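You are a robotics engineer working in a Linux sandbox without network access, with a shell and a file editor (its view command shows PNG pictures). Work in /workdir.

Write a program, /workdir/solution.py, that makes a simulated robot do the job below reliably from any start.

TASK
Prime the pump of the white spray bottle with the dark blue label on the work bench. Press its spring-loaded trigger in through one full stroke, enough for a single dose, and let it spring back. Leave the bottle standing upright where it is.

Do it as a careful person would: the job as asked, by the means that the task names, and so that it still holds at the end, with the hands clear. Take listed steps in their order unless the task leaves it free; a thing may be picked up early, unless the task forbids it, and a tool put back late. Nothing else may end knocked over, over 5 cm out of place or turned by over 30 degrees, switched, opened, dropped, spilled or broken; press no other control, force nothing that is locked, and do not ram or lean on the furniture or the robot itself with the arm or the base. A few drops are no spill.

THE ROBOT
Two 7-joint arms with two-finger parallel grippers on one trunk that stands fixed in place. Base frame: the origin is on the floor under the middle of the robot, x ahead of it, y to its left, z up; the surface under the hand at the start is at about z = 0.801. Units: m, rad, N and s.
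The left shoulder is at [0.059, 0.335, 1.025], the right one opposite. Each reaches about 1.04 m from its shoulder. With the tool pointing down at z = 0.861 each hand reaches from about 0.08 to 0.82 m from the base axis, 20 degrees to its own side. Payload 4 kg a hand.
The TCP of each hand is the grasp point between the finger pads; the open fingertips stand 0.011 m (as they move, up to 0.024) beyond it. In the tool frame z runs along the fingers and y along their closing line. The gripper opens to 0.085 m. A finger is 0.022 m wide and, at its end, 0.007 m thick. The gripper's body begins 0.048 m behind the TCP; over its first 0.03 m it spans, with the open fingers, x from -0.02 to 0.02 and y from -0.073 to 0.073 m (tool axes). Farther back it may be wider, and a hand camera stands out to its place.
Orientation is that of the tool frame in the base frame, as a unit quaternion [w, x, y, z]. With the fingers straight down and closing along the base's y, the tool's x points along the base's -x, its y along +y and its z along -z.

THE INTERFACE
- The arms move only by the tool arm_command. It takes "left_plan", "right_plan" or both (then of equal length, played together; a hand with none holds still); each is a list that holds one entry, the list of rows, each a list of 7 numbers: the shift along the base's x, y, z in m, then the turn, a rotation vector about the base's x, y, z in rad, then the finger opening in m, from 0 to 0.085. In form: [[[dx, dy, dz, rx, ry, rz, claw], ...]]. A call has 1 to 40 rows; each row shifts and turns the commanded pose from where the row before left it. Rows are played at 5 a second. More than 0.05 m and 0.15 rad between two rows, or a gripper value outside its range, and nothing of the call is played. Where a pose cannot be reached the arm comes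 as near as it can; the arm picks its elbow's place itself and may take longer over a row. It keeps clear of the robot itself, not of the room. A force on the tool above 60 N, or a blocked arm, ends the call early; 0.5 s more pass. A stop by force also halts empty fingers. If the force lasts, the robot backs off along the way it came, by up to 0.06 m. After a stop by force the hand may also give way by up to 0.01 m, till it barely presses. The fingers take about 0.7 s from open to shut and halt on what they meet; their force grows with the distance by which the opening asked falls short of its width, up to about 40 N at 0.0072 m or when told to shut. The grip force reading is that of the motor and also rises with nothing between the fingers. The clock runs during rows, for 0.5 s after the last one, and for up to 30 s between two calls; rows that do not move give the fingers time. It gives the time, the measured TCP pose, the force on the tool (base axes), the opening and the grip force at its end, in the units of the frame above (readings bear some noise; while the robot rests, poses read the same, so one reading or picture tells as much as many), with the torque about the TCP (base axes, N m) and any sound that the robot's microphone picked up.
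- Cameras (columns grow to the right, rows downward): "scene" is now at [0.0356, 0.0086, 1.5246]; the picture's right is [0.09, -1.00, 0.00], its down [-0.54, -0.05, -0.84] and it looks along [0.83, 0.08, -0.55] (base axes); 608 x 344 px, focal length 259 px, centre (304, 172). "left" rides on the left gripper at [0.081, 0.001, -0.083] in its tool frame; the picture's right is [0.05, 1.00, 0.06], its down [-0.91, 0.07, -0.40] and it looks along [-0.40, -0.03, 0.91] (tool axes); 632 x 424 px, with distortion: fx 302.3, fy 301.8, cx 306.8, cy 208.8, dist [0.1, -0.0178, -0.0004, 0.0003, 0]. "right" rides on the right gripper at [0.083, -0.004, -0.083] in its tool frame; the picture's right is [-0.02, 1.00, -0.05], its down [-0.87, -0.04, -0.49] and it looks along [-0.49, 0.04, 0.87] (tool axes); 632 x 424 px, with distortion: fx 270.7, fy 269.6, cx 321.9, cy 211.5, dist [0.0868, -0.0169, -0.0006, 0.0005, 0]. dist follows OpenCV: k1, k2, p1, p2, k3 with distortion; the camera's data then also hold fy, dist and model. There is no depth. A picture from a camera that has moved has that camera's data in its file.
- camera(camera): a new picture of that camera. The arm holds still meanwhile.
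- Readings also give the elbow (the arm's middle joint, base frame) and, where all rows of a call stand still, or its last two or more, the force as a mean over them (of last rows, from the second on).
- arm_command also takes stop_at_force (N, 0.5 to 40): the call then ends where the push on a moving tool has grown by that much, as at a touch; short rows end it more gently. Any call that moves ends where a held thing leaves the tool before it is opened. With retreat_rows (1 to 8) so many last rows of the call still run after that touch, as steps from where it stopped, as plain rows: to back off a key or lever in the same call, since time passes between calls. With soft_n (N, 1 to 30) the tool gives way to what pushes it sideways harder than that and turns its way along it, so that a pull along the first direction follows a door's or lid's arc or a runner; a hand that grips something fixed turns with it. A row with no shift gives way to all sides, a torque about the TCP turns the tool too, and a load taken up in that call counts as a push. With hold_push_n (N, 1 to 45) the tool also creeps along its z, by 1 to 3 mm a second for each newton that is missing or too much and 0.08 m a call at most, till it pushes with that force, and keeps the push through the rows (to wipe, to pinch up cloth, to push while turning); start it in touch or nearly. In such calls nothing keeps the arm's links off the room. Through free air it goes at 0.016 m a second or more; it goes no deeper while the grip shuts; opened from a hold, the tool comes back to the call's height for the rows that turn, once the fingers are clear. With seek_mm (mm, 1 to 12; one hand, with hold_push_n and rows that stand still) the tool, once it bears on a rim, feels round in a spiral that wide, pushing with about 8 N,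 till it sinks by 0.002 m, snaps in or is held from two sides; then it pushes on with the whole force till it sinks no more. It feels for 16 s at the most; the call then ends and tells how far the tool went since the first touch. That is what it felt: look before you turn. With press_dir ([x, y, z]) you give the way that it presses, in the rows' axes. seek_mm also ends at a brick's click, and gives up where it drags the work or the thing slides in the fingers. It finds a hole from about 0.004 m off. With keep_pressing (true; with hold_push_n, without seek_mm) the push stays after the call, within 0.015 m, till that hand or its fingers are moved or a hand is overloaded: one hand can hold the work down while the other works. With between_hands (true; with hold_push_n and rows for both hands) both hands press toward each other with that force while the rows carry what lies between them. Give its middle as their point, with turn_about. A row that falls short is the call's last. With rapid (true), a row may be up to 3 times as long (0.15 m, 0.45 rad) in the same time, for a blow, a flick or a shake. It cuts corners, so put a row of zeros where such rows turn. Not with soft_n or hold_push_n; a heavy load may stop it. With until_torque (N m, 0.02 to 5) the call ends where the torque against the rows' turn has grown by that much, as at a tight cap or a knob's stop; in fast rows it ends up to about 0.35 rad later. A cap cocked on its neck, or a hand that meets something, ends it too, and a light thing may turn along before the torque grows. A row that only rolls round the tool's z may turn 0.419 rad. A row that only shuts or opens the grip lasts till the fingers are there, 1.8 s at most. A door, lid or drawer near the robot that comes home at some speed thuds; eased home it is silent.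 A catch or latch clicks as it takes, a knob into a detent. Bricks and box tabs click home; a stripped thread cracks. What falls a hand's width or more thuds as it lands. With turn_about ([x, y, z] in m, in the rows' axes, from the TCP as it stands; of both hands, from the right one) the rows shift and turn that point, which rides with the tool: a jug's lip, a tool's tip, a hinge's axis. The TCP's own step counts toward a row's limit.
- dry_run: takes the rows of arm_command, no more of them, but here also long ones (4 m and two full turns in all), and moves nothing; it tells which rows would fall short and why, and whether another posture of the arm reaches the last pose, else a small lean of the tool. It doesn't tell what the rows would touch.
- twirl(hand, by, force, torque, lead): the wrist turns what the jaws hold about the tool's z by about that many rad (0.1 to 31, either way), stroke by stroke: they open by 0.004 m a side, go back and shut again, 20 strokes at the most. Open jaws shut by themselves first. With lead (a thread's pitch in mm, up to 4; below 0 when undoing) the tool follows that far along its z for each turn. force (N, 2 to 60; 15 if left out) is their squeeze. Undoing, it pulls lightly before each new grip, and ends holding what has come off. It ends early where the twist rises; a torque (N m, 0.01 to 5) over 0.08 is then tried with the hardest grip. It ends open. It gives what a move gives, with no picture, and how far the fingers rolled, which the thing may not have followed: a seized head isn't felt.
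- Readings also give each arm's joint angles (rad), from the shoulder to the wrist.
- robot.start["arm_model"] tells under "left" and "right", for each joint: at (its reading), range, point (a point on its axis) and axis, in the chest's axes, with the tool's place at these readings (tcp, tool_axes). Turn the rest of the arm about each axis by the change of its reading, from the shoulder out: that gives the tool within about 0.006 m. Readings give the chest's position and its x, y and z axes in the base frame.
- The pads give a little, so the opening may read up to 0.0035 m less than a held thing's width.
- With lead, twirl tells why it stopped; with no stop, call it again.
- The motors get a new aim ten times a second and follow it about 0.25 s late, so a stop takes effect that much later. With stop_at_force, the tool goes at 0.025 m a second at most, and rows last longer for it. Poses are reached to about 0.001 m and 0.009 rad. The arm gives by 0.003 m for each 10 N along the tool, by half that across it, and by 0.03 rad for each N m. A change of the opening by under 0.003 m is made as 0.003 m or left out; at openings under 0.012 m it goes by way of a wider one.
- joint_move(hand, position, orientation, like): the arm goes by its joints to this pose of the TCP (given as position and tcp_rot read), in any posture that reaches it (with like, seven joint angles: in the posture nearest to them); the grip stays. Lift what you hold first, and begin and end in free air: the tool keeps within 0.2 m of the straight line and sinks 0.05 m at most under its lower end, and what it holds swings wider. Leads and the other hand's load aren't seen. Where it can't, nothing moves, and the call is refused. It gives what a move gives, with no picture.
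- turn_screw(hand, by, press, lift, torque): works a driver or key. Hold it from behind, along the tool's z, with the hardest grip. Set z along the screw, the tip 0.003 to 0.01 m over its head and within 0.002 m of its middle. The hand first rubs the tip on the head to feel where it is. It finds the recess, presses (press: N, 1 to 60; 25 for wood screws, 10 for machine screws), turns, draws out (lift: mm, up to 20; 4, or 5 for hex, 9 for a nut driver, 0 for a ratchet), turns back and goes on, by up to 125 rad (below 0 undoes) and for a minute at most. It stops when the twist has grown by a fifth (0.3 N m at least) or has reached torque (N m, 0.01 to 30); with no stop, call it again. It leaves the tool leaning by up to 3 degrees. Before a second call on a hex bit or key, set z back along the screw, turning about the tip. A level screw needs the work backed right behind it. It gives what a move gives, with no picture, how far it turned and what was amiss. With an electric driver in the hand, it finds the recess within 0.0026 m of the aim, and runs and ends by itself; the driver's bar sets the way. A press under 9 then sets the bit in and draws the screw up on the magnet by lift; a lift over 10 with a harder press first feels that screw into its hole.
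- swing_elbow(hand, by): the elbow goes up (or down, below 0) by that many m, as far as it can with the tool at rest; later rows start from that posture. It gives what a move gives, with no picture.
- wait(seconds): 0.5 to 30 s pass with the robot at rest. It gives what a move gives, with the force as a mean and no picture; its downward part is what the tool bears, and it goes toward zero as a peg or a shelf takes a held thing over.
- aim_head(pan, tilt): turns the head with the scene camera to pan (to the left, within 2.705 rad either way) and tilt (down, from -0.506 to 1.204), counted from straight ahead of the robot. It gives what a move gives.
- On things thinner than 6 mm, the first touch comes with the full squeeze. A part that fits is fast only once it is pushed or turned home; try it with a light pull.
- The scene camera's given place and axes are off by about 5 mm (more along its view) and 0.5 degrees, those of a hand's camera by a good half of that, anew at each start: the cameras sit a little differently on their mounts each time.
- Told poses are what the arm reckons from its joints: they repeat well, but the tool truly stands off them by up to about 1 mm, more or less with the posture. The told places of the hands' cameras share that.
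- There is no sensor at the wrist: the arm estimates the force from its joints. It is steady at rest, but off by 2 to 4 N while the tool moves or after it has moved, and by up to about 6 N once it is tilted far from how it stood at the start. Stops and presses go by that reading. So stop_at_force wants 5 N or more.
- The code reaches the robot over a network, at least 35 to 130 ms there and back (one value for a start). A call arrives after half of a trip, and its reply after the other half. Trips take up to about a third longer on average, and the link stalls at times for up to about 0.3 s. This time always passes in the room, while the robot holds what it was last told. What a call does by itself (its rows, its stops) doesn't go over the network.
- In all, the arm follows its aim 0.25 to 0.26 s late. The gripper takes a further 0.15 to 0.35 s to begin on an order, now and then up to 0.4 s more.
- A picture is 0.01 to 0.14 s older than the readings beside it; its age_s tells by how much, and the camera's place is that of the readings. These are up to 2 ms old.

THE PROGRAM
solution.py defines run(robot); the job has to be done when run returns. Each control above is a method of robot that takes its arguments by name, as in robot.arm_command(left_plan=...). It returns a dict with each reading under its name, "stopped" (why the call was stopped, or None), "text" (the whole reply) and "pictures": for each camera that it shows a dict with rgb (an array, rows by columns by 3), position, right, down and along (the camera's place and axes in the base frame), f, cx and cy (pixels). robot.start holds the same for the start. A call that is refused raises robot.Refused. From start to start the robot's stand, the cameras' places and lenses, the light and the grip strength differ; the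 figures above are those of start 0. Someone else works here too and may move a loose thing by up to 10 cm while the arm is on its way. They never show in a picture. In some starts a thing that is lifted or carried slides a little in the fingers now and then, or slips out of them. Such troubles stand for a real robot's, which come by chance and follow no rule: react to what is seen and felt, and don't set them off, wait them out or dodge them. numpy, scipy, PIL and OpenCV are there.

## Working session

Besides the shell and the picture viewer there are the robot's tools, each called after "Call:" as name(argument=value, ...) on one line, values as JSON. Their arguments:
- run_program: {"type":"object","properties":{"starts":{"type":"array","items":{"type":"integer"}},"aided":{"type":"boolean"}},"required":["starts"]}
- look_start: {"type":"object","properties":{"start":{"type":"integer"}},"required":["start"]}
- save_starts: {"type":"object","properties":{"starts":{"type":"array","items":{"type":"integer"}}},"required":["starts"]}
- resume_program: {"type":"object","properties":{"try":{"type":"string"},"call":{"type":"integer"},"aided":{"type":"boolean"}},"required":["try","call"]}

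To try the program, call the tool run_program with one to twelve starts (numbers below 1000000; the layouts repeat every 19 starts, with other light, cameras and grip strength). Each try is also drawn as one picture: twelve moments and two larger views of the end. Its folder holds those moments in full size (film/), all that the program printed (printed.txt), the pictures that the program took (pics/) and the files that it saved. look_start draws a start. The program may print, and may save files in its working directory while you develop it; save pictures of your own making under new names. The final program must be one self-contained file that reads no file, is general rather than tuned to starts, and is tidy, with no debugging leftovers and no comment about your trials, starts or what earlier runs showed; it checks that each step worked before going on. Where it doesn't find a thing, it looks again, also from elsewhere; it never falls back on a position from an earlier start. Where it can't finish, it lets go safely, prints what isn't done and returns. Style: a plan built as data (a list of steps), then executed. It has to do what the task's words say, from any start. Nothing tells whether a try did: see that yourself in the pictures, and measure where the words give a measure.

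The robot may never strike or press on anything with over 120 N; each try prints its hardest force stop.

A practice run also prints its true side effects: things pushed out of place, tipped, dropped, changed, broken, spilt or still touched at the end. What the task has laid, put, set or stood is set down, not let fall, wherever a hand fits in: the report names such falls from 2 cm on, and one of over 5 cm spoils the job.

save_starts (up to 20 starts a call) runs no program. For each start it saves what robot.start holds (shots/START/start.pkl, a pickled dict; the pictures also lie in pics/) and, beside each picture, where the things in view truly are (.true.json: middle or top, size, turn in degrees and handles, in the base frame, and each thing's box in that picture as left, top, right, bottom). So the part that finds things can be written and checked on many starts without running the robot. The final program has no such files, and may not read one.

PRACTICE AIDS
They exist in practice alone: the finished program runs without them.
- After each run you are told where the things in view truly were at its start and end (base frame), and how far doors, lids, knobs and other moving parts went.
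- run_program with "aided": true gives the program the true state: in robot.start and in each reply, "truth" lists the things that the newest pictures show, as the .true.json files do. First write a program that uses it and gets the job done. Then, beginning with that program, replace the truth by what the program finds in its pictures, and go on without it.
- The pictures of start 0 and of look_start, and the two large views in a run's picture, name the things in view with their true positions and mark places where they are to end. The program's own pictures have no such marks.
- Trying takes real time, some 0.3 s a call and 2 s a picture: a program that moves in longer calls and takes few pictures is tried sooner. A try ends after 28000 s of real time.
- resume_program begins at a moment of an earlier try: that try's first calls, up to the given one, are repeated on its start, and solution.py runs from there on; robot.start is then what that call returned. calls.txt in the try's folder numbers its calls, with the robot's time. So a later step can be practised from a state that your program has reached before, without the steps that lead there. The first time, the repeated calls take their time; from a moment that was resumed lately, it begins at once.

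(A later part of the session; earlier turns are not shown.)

View /workdir/v/m0.png

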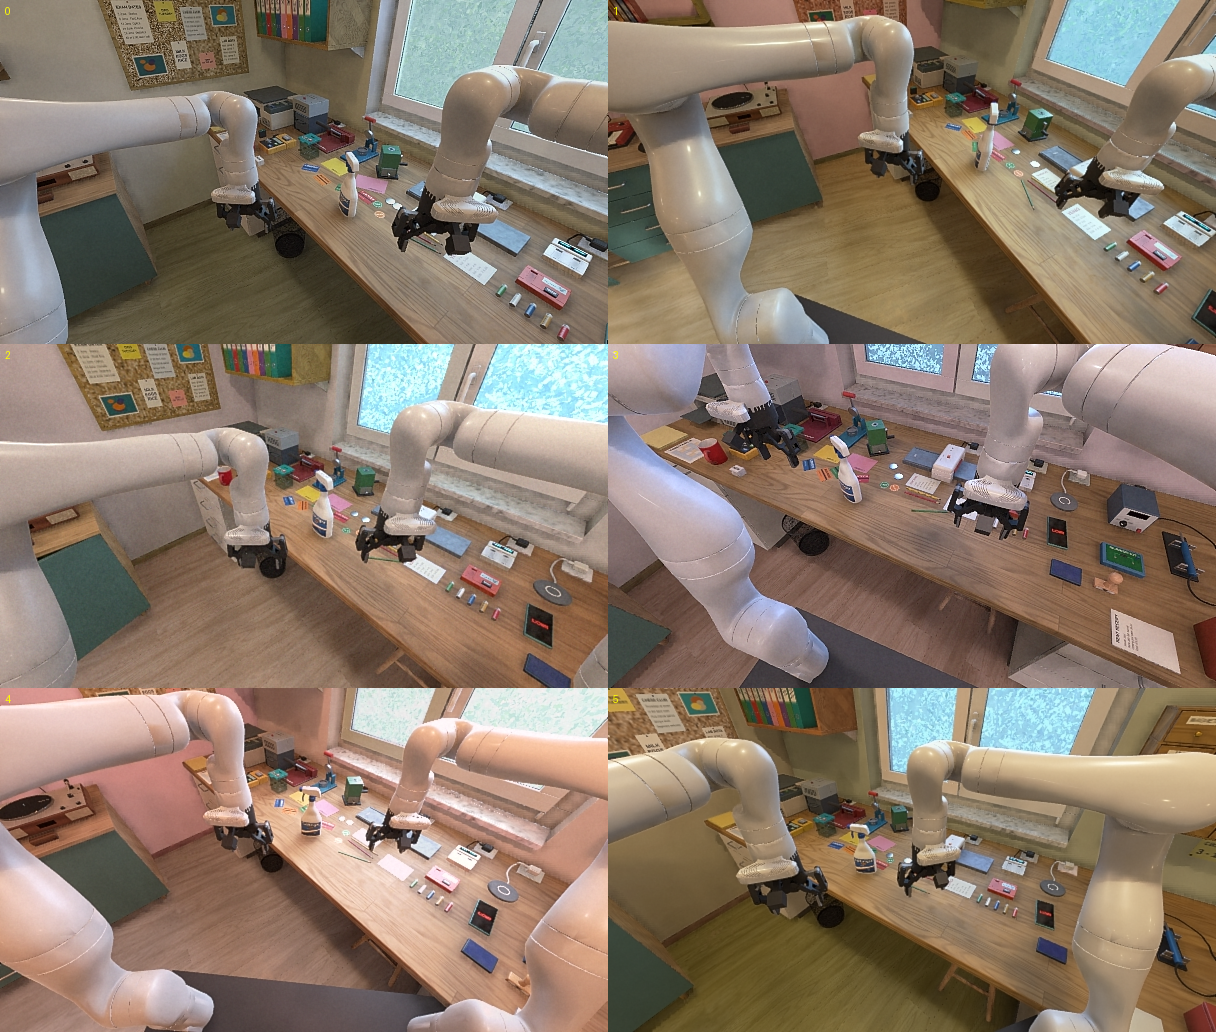

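View /workdir/v/m1.png

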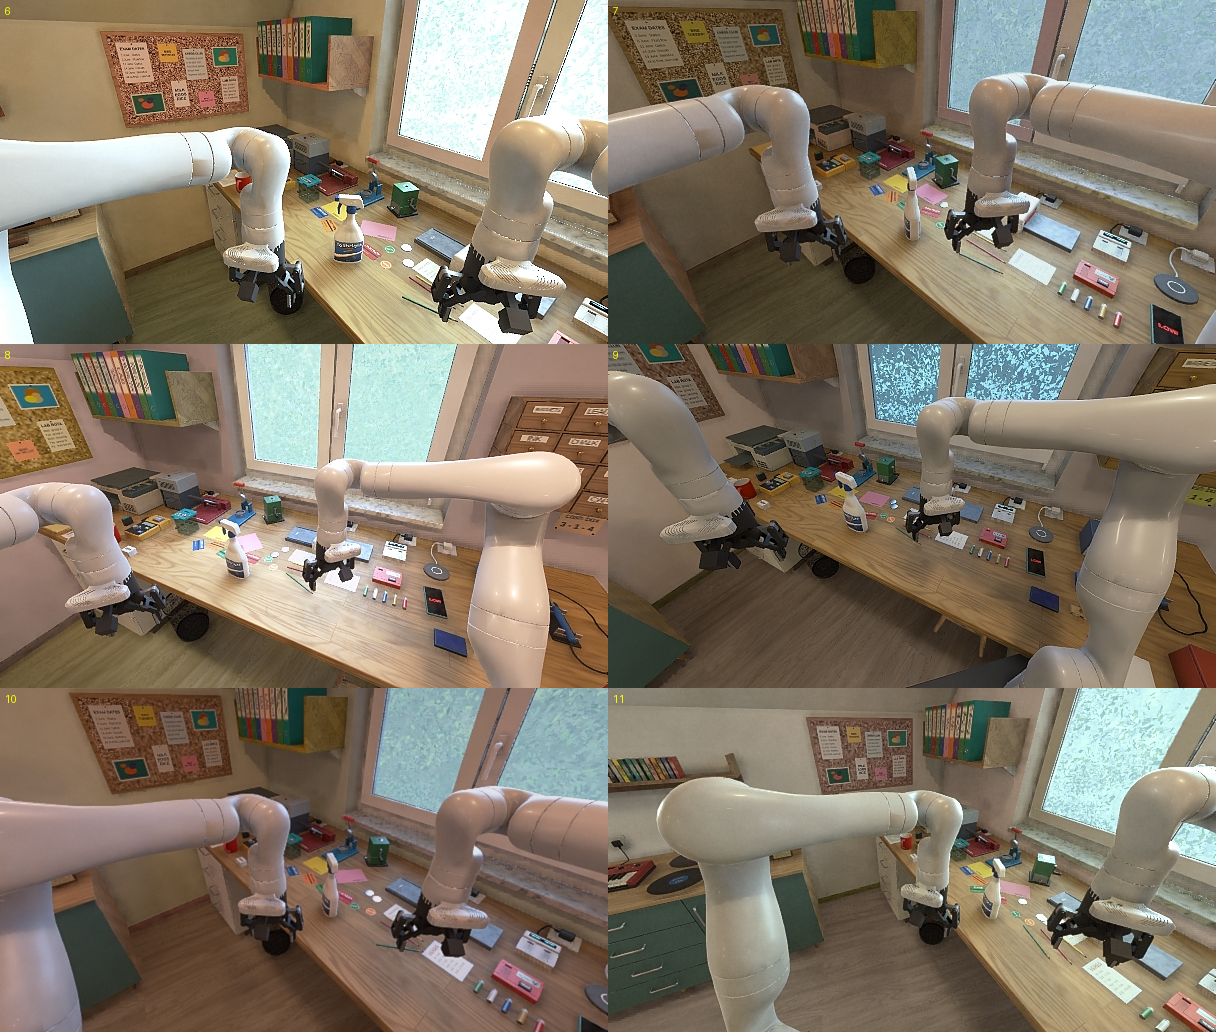

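View /workdir/v/m2.png

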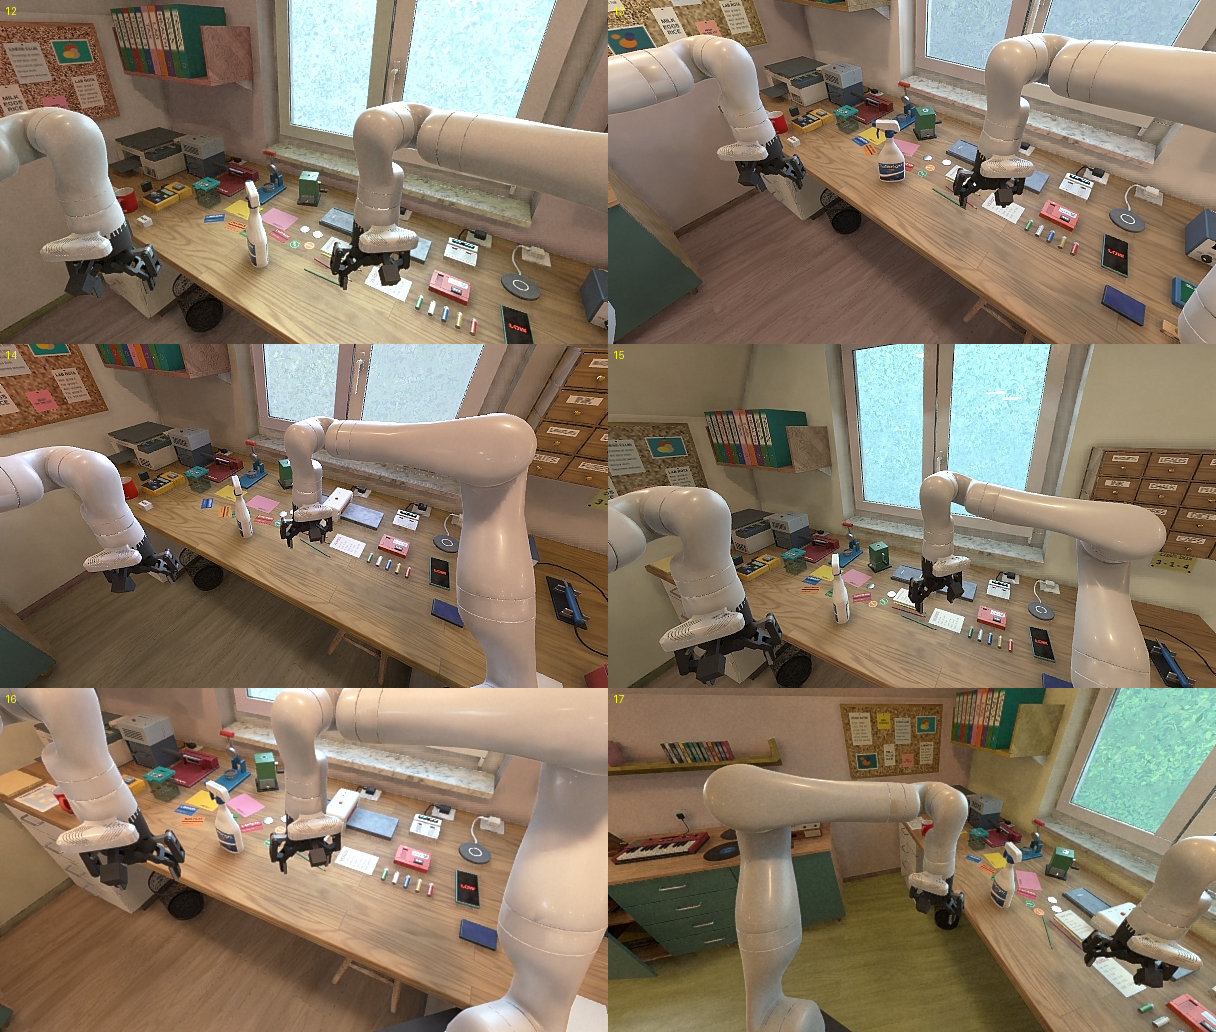

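```bash
cd /workdir; python3 -c "
import json,glob
for i in range(19):
    seen=set()
    for c in ['scene','left','right']:
        for t in json.load(open(f'shots/{i}/pics/000_{c}.true.json'))['things']:
            if 'spray' in t['name'] and t['name'] not in seen:
                seen.add(t['name']); print(i,{k:v for k,v in t.items() if k not in('box','moves','now','tilt','name')})
"
```

```text
3 {'centre': [0.632, 0.551, 1.006], 'handles': [[0.635, 0.557, 1.001]], 'axis': [-0.89, 0.45, 0.0], 'pivot': [0.631, 0.548, 1.028], 'shut_open': [0.0, 20.0]}
3 {'centre': [0.617, 0.52, 0.92], 'size': [0.106, 0.055, 0.258], 'yaw': -117.0, 'foot_top_z': [0.791, 1.049]}
4 {'centre': [0.832, 0.045, 0.923], 'size': [0.107, 0.056, 0.26], 'yaw': -90.0, 'foot_top_z': [0.792, 1.053]}
6 {'centre': [0.857, 0.074, 1.024], 'handles': [[0.856, 0.08, 1.019]], 'axis': [-0.98, -0.19, 0.0], 'pivot': [0.858, 0.07, 1.047], 'shut_open': [0.0, 20.0]}
10 {'centre': [0.803, -0.015, 0.929], 'size': [0.103, 0.054, 0.252], 'yaw': -162.0, 'foot_top_z': [0.803, 1.055]}
13 {'centre': [0.822, 0.074, 0.941], 'size': [0.111, 0.058, 0.269], 'yaw': -87.0, 'foot_top_z': [0.806, 1.075]}
14 {'centre': [0.872, 0.051, 0.921], 'size': [0.107, 0.056, 0.26], 'yaw': -172.0, 'foot_top_z': [0.792, 1.051]}
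16 {'centre': [0.849, 0.069, 1.005], 'handles': [[0.854, 0.074, 1.001]], 'axis': [-0.65, 0.76, 0.0], 'pivot': [0.847, 0.067, 1.026], 'shut_open': [0.0, 20.0]}
18 {'centre': [0.875, -0.089, 0.922], 'size': [0.105, 0.055, 0.256], 'yaw': -92.0, 'foot_top_z': [0.794, 1.05]}
```

Call:
look_start(start=6)

```text
time: 0.0
left_position: [0.4239, 0.178, 1.066]
left_tcp_rot: [0.0, 0.0, 1.0, 0.0]
left_force: [0.0, 0.0, 0.0]
left_wrist_torque: [0.0, 0.0, 0.0]
left_gripper_width: 0.0851
left_grip_force: 0.2
left_joint angles: [-0.126, 0.271, -0.681, 1.543, 0.173, 1.389, 2.571]
left_elbow: [0.1671, 0.3499, 1.4311]
right_position: [0.4186, -0.1918, 1.1118]
right_tcp_rot: [0.001, -0.002, 1.0, 0.0]
right_force: [0.0, 0.0, 0.0]
right_wrist_torque: [0.0, 0.0, 0.0]
right_gripper_width: 0.0851
right_grip_force: 0.0
right_joint angles: [-0.361, 0.291, -0.99, 1.44, 0.243, 1.538, 2.529]
right_elbow: [0.1649, -0.379, 1.4291]
chest position: [0.0001, 0.0001, 1.0248]
chest axes: [[1.0, 0.0002, 0.0], [-0.0002, 1.0, 0.0], [0.0, 0.0, 1.0]]
head pan, tilt: [0.209, 0.442]
pictures: runs/002_start6/pics/000_scene.png, runs/002_start6/pics/000_right.png, runs/002_start6/pics/000_left.png
```

```bash
cd /workdir; cat > crops.py <<'E'
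from PIL import Image,ImageDraw
P={0:(349,185),1:(380,140),2:(323,162),3:(238,125),4:(311,124),5:(256,162),6:(348,230),7:(304,205),8:(235,205),9:(244,158),10:(331,197),11:(385,200),12:(256,225),13:(282,152),14:(242,165),15:(232,245),16:(226,130),17:(398,188),18:(278,176)}
M=Image.new('RGB',(7*240,3*400))
for i,(x,y) in P.items():
    im=Image.open(f'shots/{i}/pics/000_scene.png').convert('RGB').crop((x-30,y-50,x+30,y+50)).resize((240,400),Image.BICUBIC)
    ImageDraw.Draw(im).text((5,5),str(i),fill='yellow')
    M.paste(im,((i%7)*240,(i//7)*400))
M.save('v/c.png')
E
python3 crops.py
```

```text
(no output)
```

View /workdir/v/c.png

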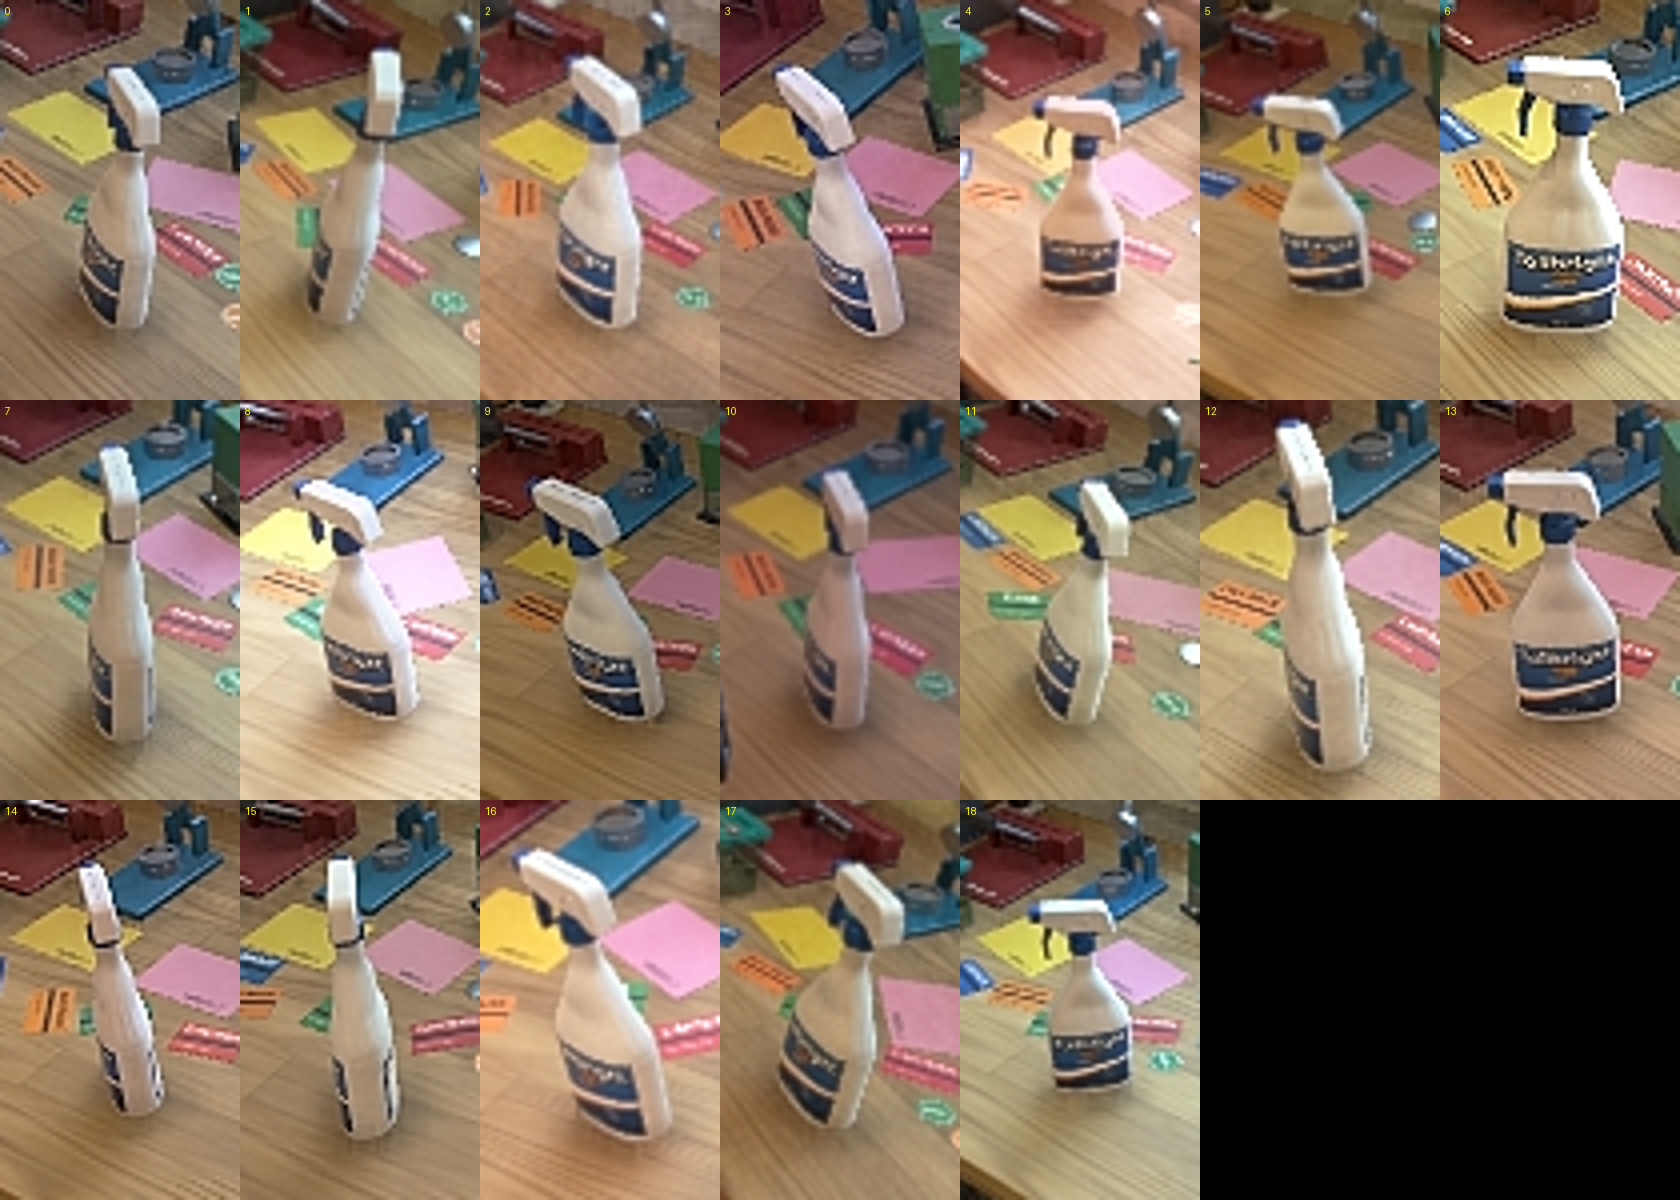

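```bash
cd /workdir; cat > kin.py <<'E'
import numpy as np
from scipy.spatial.transform import Rotation as Rot
from scipy.optimize import least_squares
class Arm:
    def __init__(s,start,hand):
        m=start['arm_model'][hand]
        s.at=np.array(m['at']); s.lim=np.array(m['range']); s.pt=np.array(m['point']); s.ax=np.array(m['axis']); s.ax/=np.linalg.norm(s.ax,axis=1)[:,None]
        s.tcp=np.array(m['tcp']); s.R=np.array(m['tool_axes']).T
        s.c=np.array(start['chest position']); s.C=np.array(start['chest axes']).T
    def fk(s,q):
        R=np.eye(3); t=np.zeros(3); pts=[]
        Rs=Rot.from_rotvec(s.ax*(q-s.at)[:,None]).as_matrix()
        for p,Ri in zip(s.pt,Rs):
            pts.append(R@p+t)
            t=t+R@(p-Ri@p); R=R@Ri
        return s.C@(R@s.tcp+t)+s.c, s.C@R@s.R, np.array(pts)@s.C.T+s.c
    def ik(s,p,R,q0,w=0.002):
        def f(q):
            a,B,_=s.fk(q)
            return np.r_[a-p,0.3*Rot.from_matrix(B@R.T).as_rotvec(),w*(q-q0)]
        r=least_squares(f,np.clip(q0,s.lim[:,0]+.051,s.lim[:,1]-.051),bounds=(s.lim[:,0]+.05,s.lim[:,1]-.05))
        return r.x,np.linalg.norm(r.fun[:6])
def tool(az,pitch,up=1):
    z=np.array([np.cos(az)*np.cos(pitch),np.sin(az)*np.cos(pitch),-np.sin(pitch)])
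    y=up*np.array([np.sin(az),-np.cos(az),0])
    return np.column_stack([np.cross(y,z),y,z])
E
python3 -c "
import pickle,numpy as np
from kin import *
np.set_printoptions(precision=3,suppress=True)
d=pickle.load(open('shots/4/start.pkl','rb'))
for h in ['left','right']:
  A=Arm(d,h); q0=np.array(d[h+'_joint angles']); print(q0,A.fk(q0)[0]); P=A.fk(q0)[2]; print(np.linalg.norm(P[3]-P[1]),np.linalg.norm(P[5]-P[3]),np.linalg.norm(P[5]-A.fk(q0)[0]))
  for up in [1,-1]:
    for p in [[.62,.06,1.02],[.832,.06,1.0]]:
      q=q0.copy()
      if up==1:q[6]-=np.pi
      q,e=A.ik(np.array(p),tool(0,0,up),q); print(h,up,p,q,round(e,4),A.fk(q)[2][3])
print(tool(0,0))
"

```

```text
[-0.18   0.211 -0.667  1.515  0.131  1.459  2.651] [0.415 0.198 1.094]
0.42079308800874937 0.31440715793016766 0.30950006462641116
left 1 [0.62, 0.06, 1.02] [ 0.282  0.979 -0.795  2.109  2.501  1.83  -2.518] 0.0001 [0.395 0.241 1.263]
left 1 [0.832, 0.06, 1.0] [ 0.136  1.143 -0.72   1.508  2.743  1.292 -2.322] 0.0001 [0.438 0.285 1.203]
left -1 [0.62, 0.06, 1.02] [ 0.282  0.979 -0.795  2.109  2.501  1.83   0.623] 0.0001 [0.395 0.241 1.263]
left -1 [0.832, 0.06, 1.0] [ 0.136  1.143 -0.72   1.508  2.743  1.292  0.819] 0.0001 [0.438 0.285 1.203]
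[-0.354  0.557 -1.052  1.395  0.48   1.461  2.459] [ 0.5   -0.212  1.044]
0.4208802152317906 0.3143845752177126 0.3095000646199825
right 1 [0.62, 0.06, 1.02] [ 0.49   1.08  -0.844  1.782  2.445  1.809 -2.334] 0.0001 [ 0.389 -0.163  1.227]
right 1 [0.832, 0.06, 1.0] [ 0.375  1.24  -0.733  1.201  2.621  1.267 -2.17 ] 0.0001 [ 0.431 -0.191  1.165]
right -1 [0.62, 0.06, 1.02] [ 0.49   1.079 -0.844  1.782  2.444  1.809  0.807] 0.0001 [ 0.389 -0.163  1.227]
right -1 [0.832, 0.06, 1.0] [ 0.375  1.24  -0.733  1.201  2.621  1.267  0.972] 0.0001 [ 0.431 -0.191  1.166]
[[ 0.  0.  1.]
 [ 0. -1.  0.]
 [ 1.  0. -0.]]
```

```bash
cd /workdir; (cat kin.py; cat <<'E'
import pickle
def quat(R):
    q=Rot.from_matrix(R).as_quat(); return [float(q[3]),*map(float,q[:3])]
def run(robot):
    st=robot.start; out=[]
    c=np.array([.832,.045,1.0])
    def go(h,p,R,up):
        nonlocal st
        A=Arm(robot.start,h); q=np.array([0.28,1.0,-0.8,1.9,2.5,1.7,-2.4 if up==1 else .7])
        q,e=A.ik(p,R,q)
        try:
            st=robot.joint_move(hand=h,position=list(map(float,p)),orientation=quat(R),like=list(map(float,q)))
        except robot.Refused as ex:
            print('refused',ex,e); return
        print(h,p.round(3),q.round(2),round(e,4),st[h+'_joint angles'],st['stopped'],st['time'])
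        robot.wait(seconds=.5)
        r=robot.camera(camera=h); out.append(r)
        print([t for t in r.get('truth',[]) if 'spray' in t['name']])
    for az,pitch,d,dz,up in [(0,0,.22,0,1),(0,0,.12,-.03,1),(-30,0,.15,0,1),(-60,0,.12,0,1),(-30,40,.12,0.03,1),(0,0,.07,-.06,1),(0,0,.12,-.1,1),(0,0,.22,0,1),(0,0,.2,0,-1),(0,0,.08,0.02,-1),(-20,0,.2,0.03,-1)]:
        R=tool(np.radians(az),np.radians(pitch),up)
        go('left',c-d*R[:,2]+[0,0,dz],R,up)
    print(st['text'])
    pickle.dump(out,open('views.pkl','wb'))
E
) > solution.py
```

```text
(no output)
```

Call:
run_program(starts=[4], aided=true)

```text
start 4: the program ran to its end; ended at 91 s after 33 calls; force stops 0; side effects: none; picture: runs/003_start4/film.png
truly, at the start (base frame, m): blunt pencil middle [0.684, -0.171, 0.796], turned -111.0 degrees; rechargeable cell middle [0.552, -0.406, 0.799], turned -44.0 degrees; card in a pouch middle [0.645, -0.35, 0.793], turned -44.0 degrees; rechargeable cell middle [0.527, -0.432, 0.799], turned -44.0 degrees; rechargeable cell middle [0.503, -0.458, 0.799], turned -44.0 degrees; blunt pencil middle [0.74, -0.203, 0.796], turned -137.0 degrees; blunt pencil middle [0.76, -0.225, 0.796], turned -134.0 degrees; alkaline cell middle [0.478, -0.484, 0.799], turned -44.0 degrees; alkaline cell middle [0.453, -0.51, 0.799], turned -44.0 degrees; cell test key middle [0.559, -0.531, 0.816], slid to -0.0 (shut 0.0, open 0.003); badge picture middle [0.795, -0.099, 0.793], turned -118.0 degrees; cell tester middle [0.587, -0.53, 0.802], turned -134.0 degrees; card in a pouch middle [0.826, -0.247, 0.793], turned -44.0 degrees; badge picture middle [0.857, -0.14, 0.793], turned -105.0 degrees; spray bottle middle [0.832, 0.045, 0.923],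 turned -90.0 degrees; laminator switch middle [0.878, -0.379, 0.871], slid to 0.0 (shut 0.0, open 0.024)
truly, at the end (base frame, m): spray bottle trigger middle [0.832, 0.08, 1.01], turned to -0.0 degrees (shut 0.0, open 20.0); spray bottle middle [0.832, 0.045, 0.923], turned -90.0 degrees; blunt pencil middle [0.684, -0.171, 0.796], turned -111.0 degrees; rechargeable cell middle [0.552, -0.406, 0.799], turned -44.0 degrees; card in a pouch middle [0.645, -0.35, 0.793], turned -44.0 degrees; rechargeable cell middle [0.527, -0.432, 0.799], turned -44.0 degrees; rechargeable cell middle [0.503, -0.458, 0.799], turned -44.0 degrees; blunt pencil middle [0.74, -0.203, 0.796], turned -137.0 degrees; badge picture middle [0.795, -0.099, 0.793], turned -118.0 degrees; blunt pencil middle [0.76, -0.225, 0.796], turned -134.0 degrees; alkaline cell middle [0.478, -0.484, 0.799], turned -44.0 degrees; expired card middle [0.911, -0.038, 0.793], turned -117.0 degrees; alkaline cell middle [0.453, -0.51, 0.799], turned -44.0 degrees; cell test key middle [0.559, -0.531, 0.816], slid to -0.0 (shut 0.0, open 0.003); badge picture middle [0.857, -0.14, 0.793], turned -105.0 degrees; cell tester middle [0.587, -0.53, 0.802], turned -134.0 degrees
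truly, parts that move: cell test key slides from 0 (shut) to 3 (open) mm: -0 at the start, -0 to -0 on the way, -0 at the end; laminator switch slides from 0 (shut) to 24 (open) mm: 0 at the start, 0 to 0 on the way, 0 at the end; spray bottle trigger turns from 0 (shut) to 20 (open) degrees: -0 at the start, -0 to -0 on the way, -0 at the end
rns', 'axis': [-1.0, -0.01, 0.0], 'pivot': [0.832, 0.076, 1.032], 'now': -0.0, 'shut_open': [0.0, 20.0]}, {'name': 'spray bottle', 'centre': [0.832, 0.045, 0.923], 'size': [0.107, 0.056, 0.26], 'yaw': -90.0, 'tilt': 0, 'foot_top_z': [0.792, 1.053]}]
left [0.632 0.045 1.   ] [ 0.31  1.04 -0.77  2.04  2.53  1.83  0.63] 0.0 [0.346, 1.005, -0.705, 2.046, 2.498, 1.787, 0.574] None 69.5
[{'name': 'spray bottle trigger', 'centre': [0.832, 0.08, 1.01], 'handles': [[0.832, 0.087, 1.005]], 'moves': 'turns', 'axis': [-1.0, -0.01, 0.0], 'pivot': [0.832, 0.076, 1.032], 'now': -0.0, 'shut_open': [0.0, 20.0]}, {'name': 'spray bottle', 'centre': [0.832, 0.045, 0.923], 'size': [0.107, 0.056, 0.26], 'yaw': -90.0, 'tilt': 0, 'foot_top_z': [0.792, 1.053]}]
left [0.752 0.045 1.02 ] [ 0.2   1.04 -0.73  1.74  2.64  1.47  0.76] 0.0 [0.236, 1.005, -0.656, 1.737, 2.608, 1.438, 0.717] None 72.5
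[{'name': 'spray bottle trigger', 'centre': [0.832, 0.08, 1.01], 'handles': [[0.832, 0.087, 1.005]], 'moves': 'turns', 'axis': [-1.0, -0.01, 0.0], 'pivot': [0.832, 0.076, 1.032], 'now': -0.0, 'shut_open': [0.0, 20.0]}, {'name': 'spray bottle', 'centre': [0.832, 0.045, 0.923], 'size': [0.107, 0.056, 0.26], 'yaw': -90.0, 'tilt': 0, 'foot_top_z': [0.792, 1.053]}]
left [0.644 0.113 1.03 ] [ 0.21  0.73 -0.3   2.29  3.    1.45  0.21] 0.017 [1.079, 1.018, 1.079, 2.332, 0.03, -1.445, 2.283] None 90.0
[{'name': 'spray bottle trigger', 'centre': [0.832, 0.08, 1.01], 'handles': [[0.832, 0.087, 1.005]], 'moves': 'turns', 'axis': [-1.0, -0.01, 0.0], 'pivot': [0.832, 0.076, 1.032], 'now': -0.0, 'shut_open': [0.0, 20.0]}, {'name': 'spray bottle', 'centre': [0.832, 0.045, 0.923], 'size': [0.107, 0.056, 0.26], 'yaw': -90.0, 'tilt': 0, 'foot_top_z': [0.792, 1.053]}]
time: 90.0
left_position: [0.6444, 0.1135, 1.0304]
left_tcp_rot: [0.696, 0.12, 0.697, -0.124]
left_force: [-0.5, -1.2, -0.1]
left_wrist_torque: [-0.08, -0.08, 0.1]
left_gripper_width: 0.0852
left_grip_force: 0.1
left_joint angles: [1.079, 1.018, 1.079, 2.332, 0.03, -1.445, 2.283]
left_elbow: [0.2378, 0.016, 1.241]
right_position: [0.5005, -0.2117, 1.044]
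right_tcp_rot: [0.0, 0.0, 1.0, 0.0]
right_force: [-0.5, 0.7, -0.9]
right_wrist_torque: [-0.03, 0.02, 0.09]
right_gripper_width: 0.0852
right_grip_force: 0.0
right_joint angles: [-0.354, 0.557, -1.052, 1.395, 0.48, 1.461, 2.459]
right_elbow: [0.2611, -0.414, 1.3851]
chest position: [-0.0001, -0.0, 1.0247]
chest axes: [[1.0, 0.0, 0.0], [0.0, 1.0, 0.0], [0.0, 0.0, 1.0]]
head pan, tilt: [0.096, 0.845]
```

```bash
cd /workdir; ls runs/003_start4 runs/003_start4/pics; grep -v spray runs/003_start4/printed.txt | head -12; python3 -c "
import pickle,numpy as np
from PIL import Image
V=pickle.load(open('runs/003_start4/views.pkl','rb'))
print(V[0].keys())
M=Image.new('RGB',(632*3,424*4))
for i,v in enumerate(V):
    M.paste(Image.fromarray(v['pictures']['left']['rgb']),((i%3)*632,(i//3)*424))
M.save('v/a.png')
"
```

```text
runs/003_start4:
calls.txt
film
film.png
pics
printed.txt
solution.py
views.pkl

runs/003_start4/pics:
000_left.json
000_left.png
000_right.json
000_right.png
000_scene.json
000_scene.png
004_left.json
004_left.png
007_left.json
007_left.png
011_left.json
011_left.png
015_left.json
015_left.png
019_left.json
019_left.png
023_left.json
023_left.png
026_left.json
026_left.png
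030_left.json
030_left.png
034_left.json
034_left.png
037_left.json
037_left.png
041_left.json
041_left.png
left [0.612 0.045 1.   ] [ 0.33  1.04 -0.79  2.09  2.51  1.89 -2.53] 0.0 [0.337, 1.035, -0.784, 2.084, 2.489, 1.88, -2.529] None 15.7
left [0.712 0.045 0.97 ] [ 0.24  1.12 -0.71  1.84  2.67  1.64 -2.46] 0.0 [0.251, 1.121, -0.695, 1.834, 2.658, 1.641, -2.473] None 18.5
left [0.702 0.12  1.   ] [-0.55  2.04 -1.94  2.07  3.    0.95 -0.91] 0.0002 [-0.244, 0.941, -0.553, 2.079, 0.408, -1.213, 0.321] None 29.5
left [0.772 0.149 1.   ] [-0.71  1.61 -1.51  1.38  3.   -0.38 -1.39] 0.0001 [-0.707, 1.574, -1.457, 1.379, 2.847, -0.393, -1.271] None 38.6
left [0.752 0.091 1.107] [-0.35  1.17 -1.85  1.33  1.7   1.18 -0.6 ] 0.0001 [-0.361, 1.117, -1.766, 1.33, 1.623, 1.103, -0.599] None 45.5
left [0.762 0.045 0.94 ] [ 0.23  1.2  -0.66  1.68  2.74  1.53 -2.46] 0.0 [0.232, 1.199, -0.649, 1.681, 2.735, 1.527, -2.466] None 53.0
left [0.712 0.045 0.9  ] [ 0.28  1.27 -0.64  1.79  2.74  1.71 -2.53] 0.0 [0.278, 1.271, -0.634, 1.791, 2.74, 1.705, -2.541] None 55.6
left [0.612 0.045 1.   ] [ 0.33  1.04 -0.79  2.09  2.51  1.89 -2.53] 0.0 [0.332, 1.038, -0.785, 2.087, 2.499, 1.881, -2.534] None 58.4
left [0.632 0.045 1.   ] [ 0.31  1.04 -0.77  2.04  2.53  1.83  0.63] 0.0 [0.346, 1.005, -0.705, 2.046, 2.498, 1.787, 0.574] None 69.5
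left [0.752 0.045 1.02 ] [ 0.2   1.04 -0.73  1.74  2.64  1.47  0.76] 0.0 [0.236, 1.005, -0.656, 1.737, 2.608, 1.438, 0.717] None 72.5
left [0.644 0.113 1.03 ] [ 0.21  0.73 -0.3   2.29  3.    1.45  0.21] 0.017 [1.079, 1.018, 1.079, 2.332, 0.03, -1.445, 2.283] None 90.0
time: 90.0
dict_keys(['stopped', 'text', 'taken', 'truth', 'pictures'])
```

View /workdir/v/a.png

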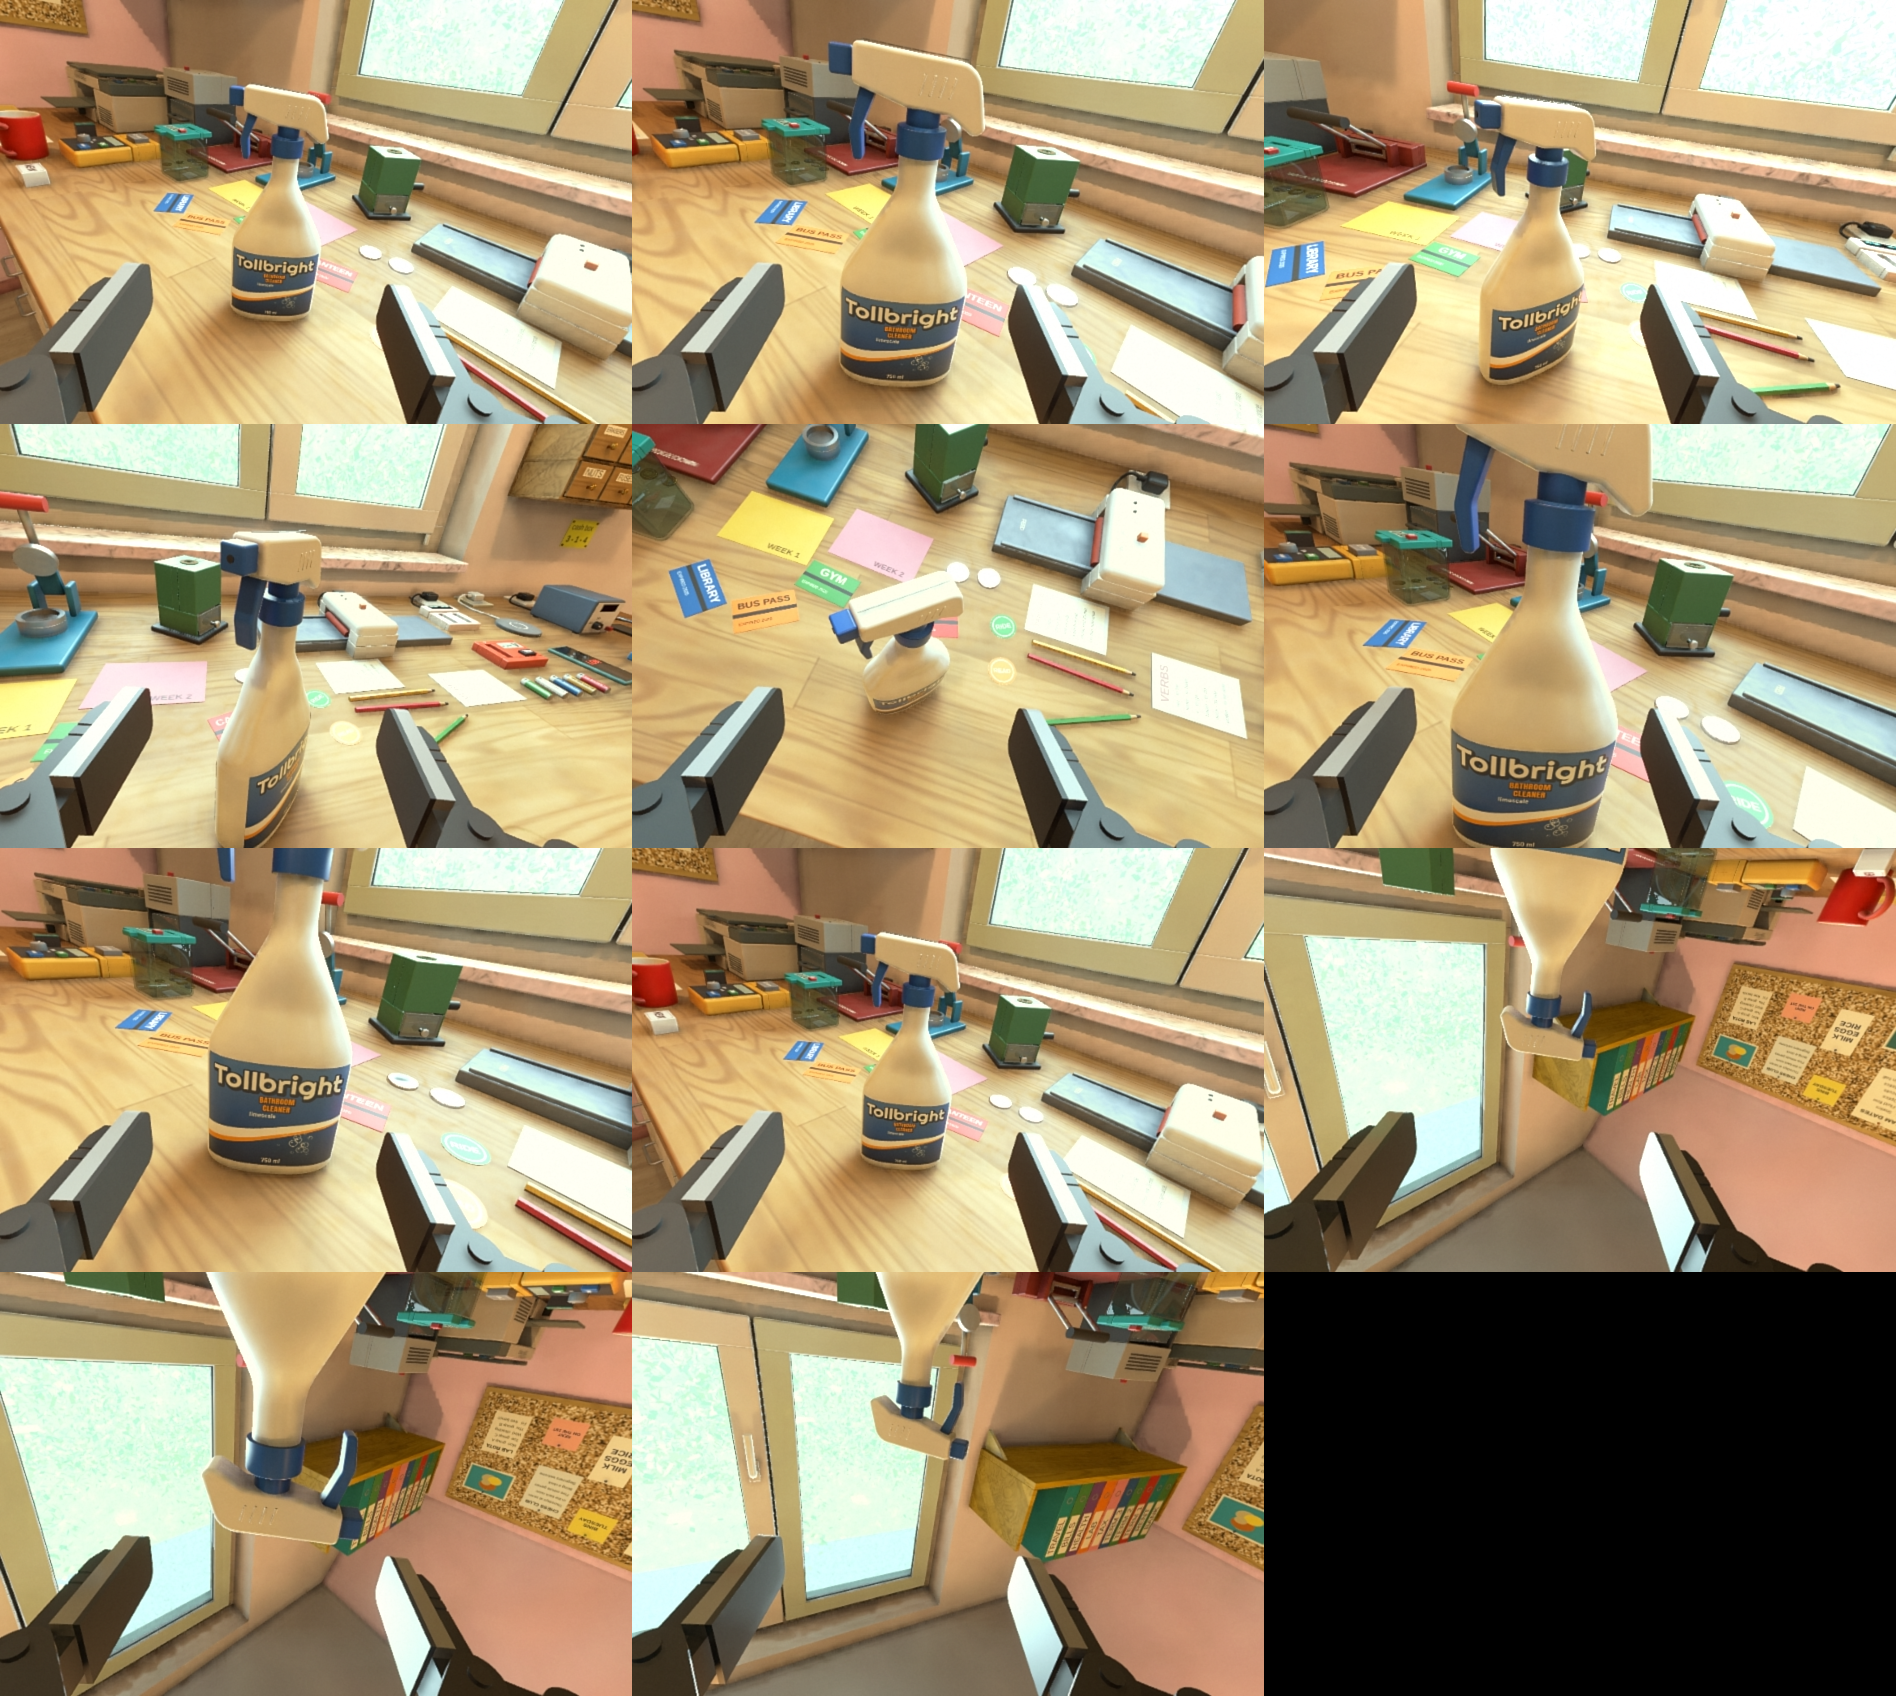

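```bash
cd /workdir; cat > cam.py <<'E'
import numpy as np,cv2
def project(pic,P):
    d=P-pic['position']
    z=d@pic['along']; x=d@pic['right']/z; y=d@pic['down']/z
    if 'dist' in pic:
        k1,k2,p1,p2,k3=pic['dist']; r=x*x+y*y; g=1+r*(k1+r*(k2+r*k3))
        x,y=x*g+2*p1*x*y+p2*(r+2*x*x),y*g+p1*(r+2*y*y)+2*p2*x*y
    return np.stack([pic['cx']+pic['f']*x-.5,pic['cy']+pic.get('fy',pic['f'])*y-.5],-1)
E
cat > ortho.py <<'E'
import pickle,numpy as np,cv2
from cam import *
V=[v['pictures']['left'] for v in pickle.load(open('runs/003_start4/views.pkl','rb'))]
def ortho(pic,u0,u1,z0,z1,s,off=0):
    u,z=np.meshgrid(np.arange(u1,u0,-1/s),np.arange(z1,z0,-1/s))
    P=np.stack([.832+off+0*u,.045+u/1e3,.7923+z/1e3],-1)
    m=project(pic,P).astype('f4')
    im=cv2.remap(pic['rgb'],m[...,0],m[...,1],cv2.INTER_CUBIC)
    g=im.copy()
    for a in range(u0,u1+1,10):
        x=int((u1-a)*s); cv2.line(g,(x,0),(x,9999),(0,0,0),1); cv2.putText(im,str(a),(x+2,12),0,.4,(255,0,0),1); cv2.putText(g,str(a),(x+2,12),0,.4,(255,0,0),1)
    for a in range(z0,z1+1,10):
        y=int((z1-a)*s); cv2.line(g,(0,y),(9999,y),(0,0,0),1); cv2.putText(im,str(a),(2,y-2),0,.4,(255,0,0),1); cv2.putText(g,str(a),(2,y-2),0,.4,(255,0,0),1)
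    return cv2.addWeighted(im,.7,g,.3,0)
if __name__=='__main__':
  a=[ortho(V[i],-60,70,170,280,6,o) for i,o in [(1,-.007),(5,0),(5,-.007),(9,-.007)]]
  cv2.imwrite('v/a.png',np.vstack([np.hstack(a[:2]),np.hstack(a[2:])])[...,::-1])
  a=[ortho(V[i],-70,70,-20,230,4,o) for i,o in [(6,0),(6,-.027),(1,0)]]
  cv2.imwrite('v/b.png',np.hstack(a)[...,::-1])
E
python3 ortho.py
```

```text
(no output)
```

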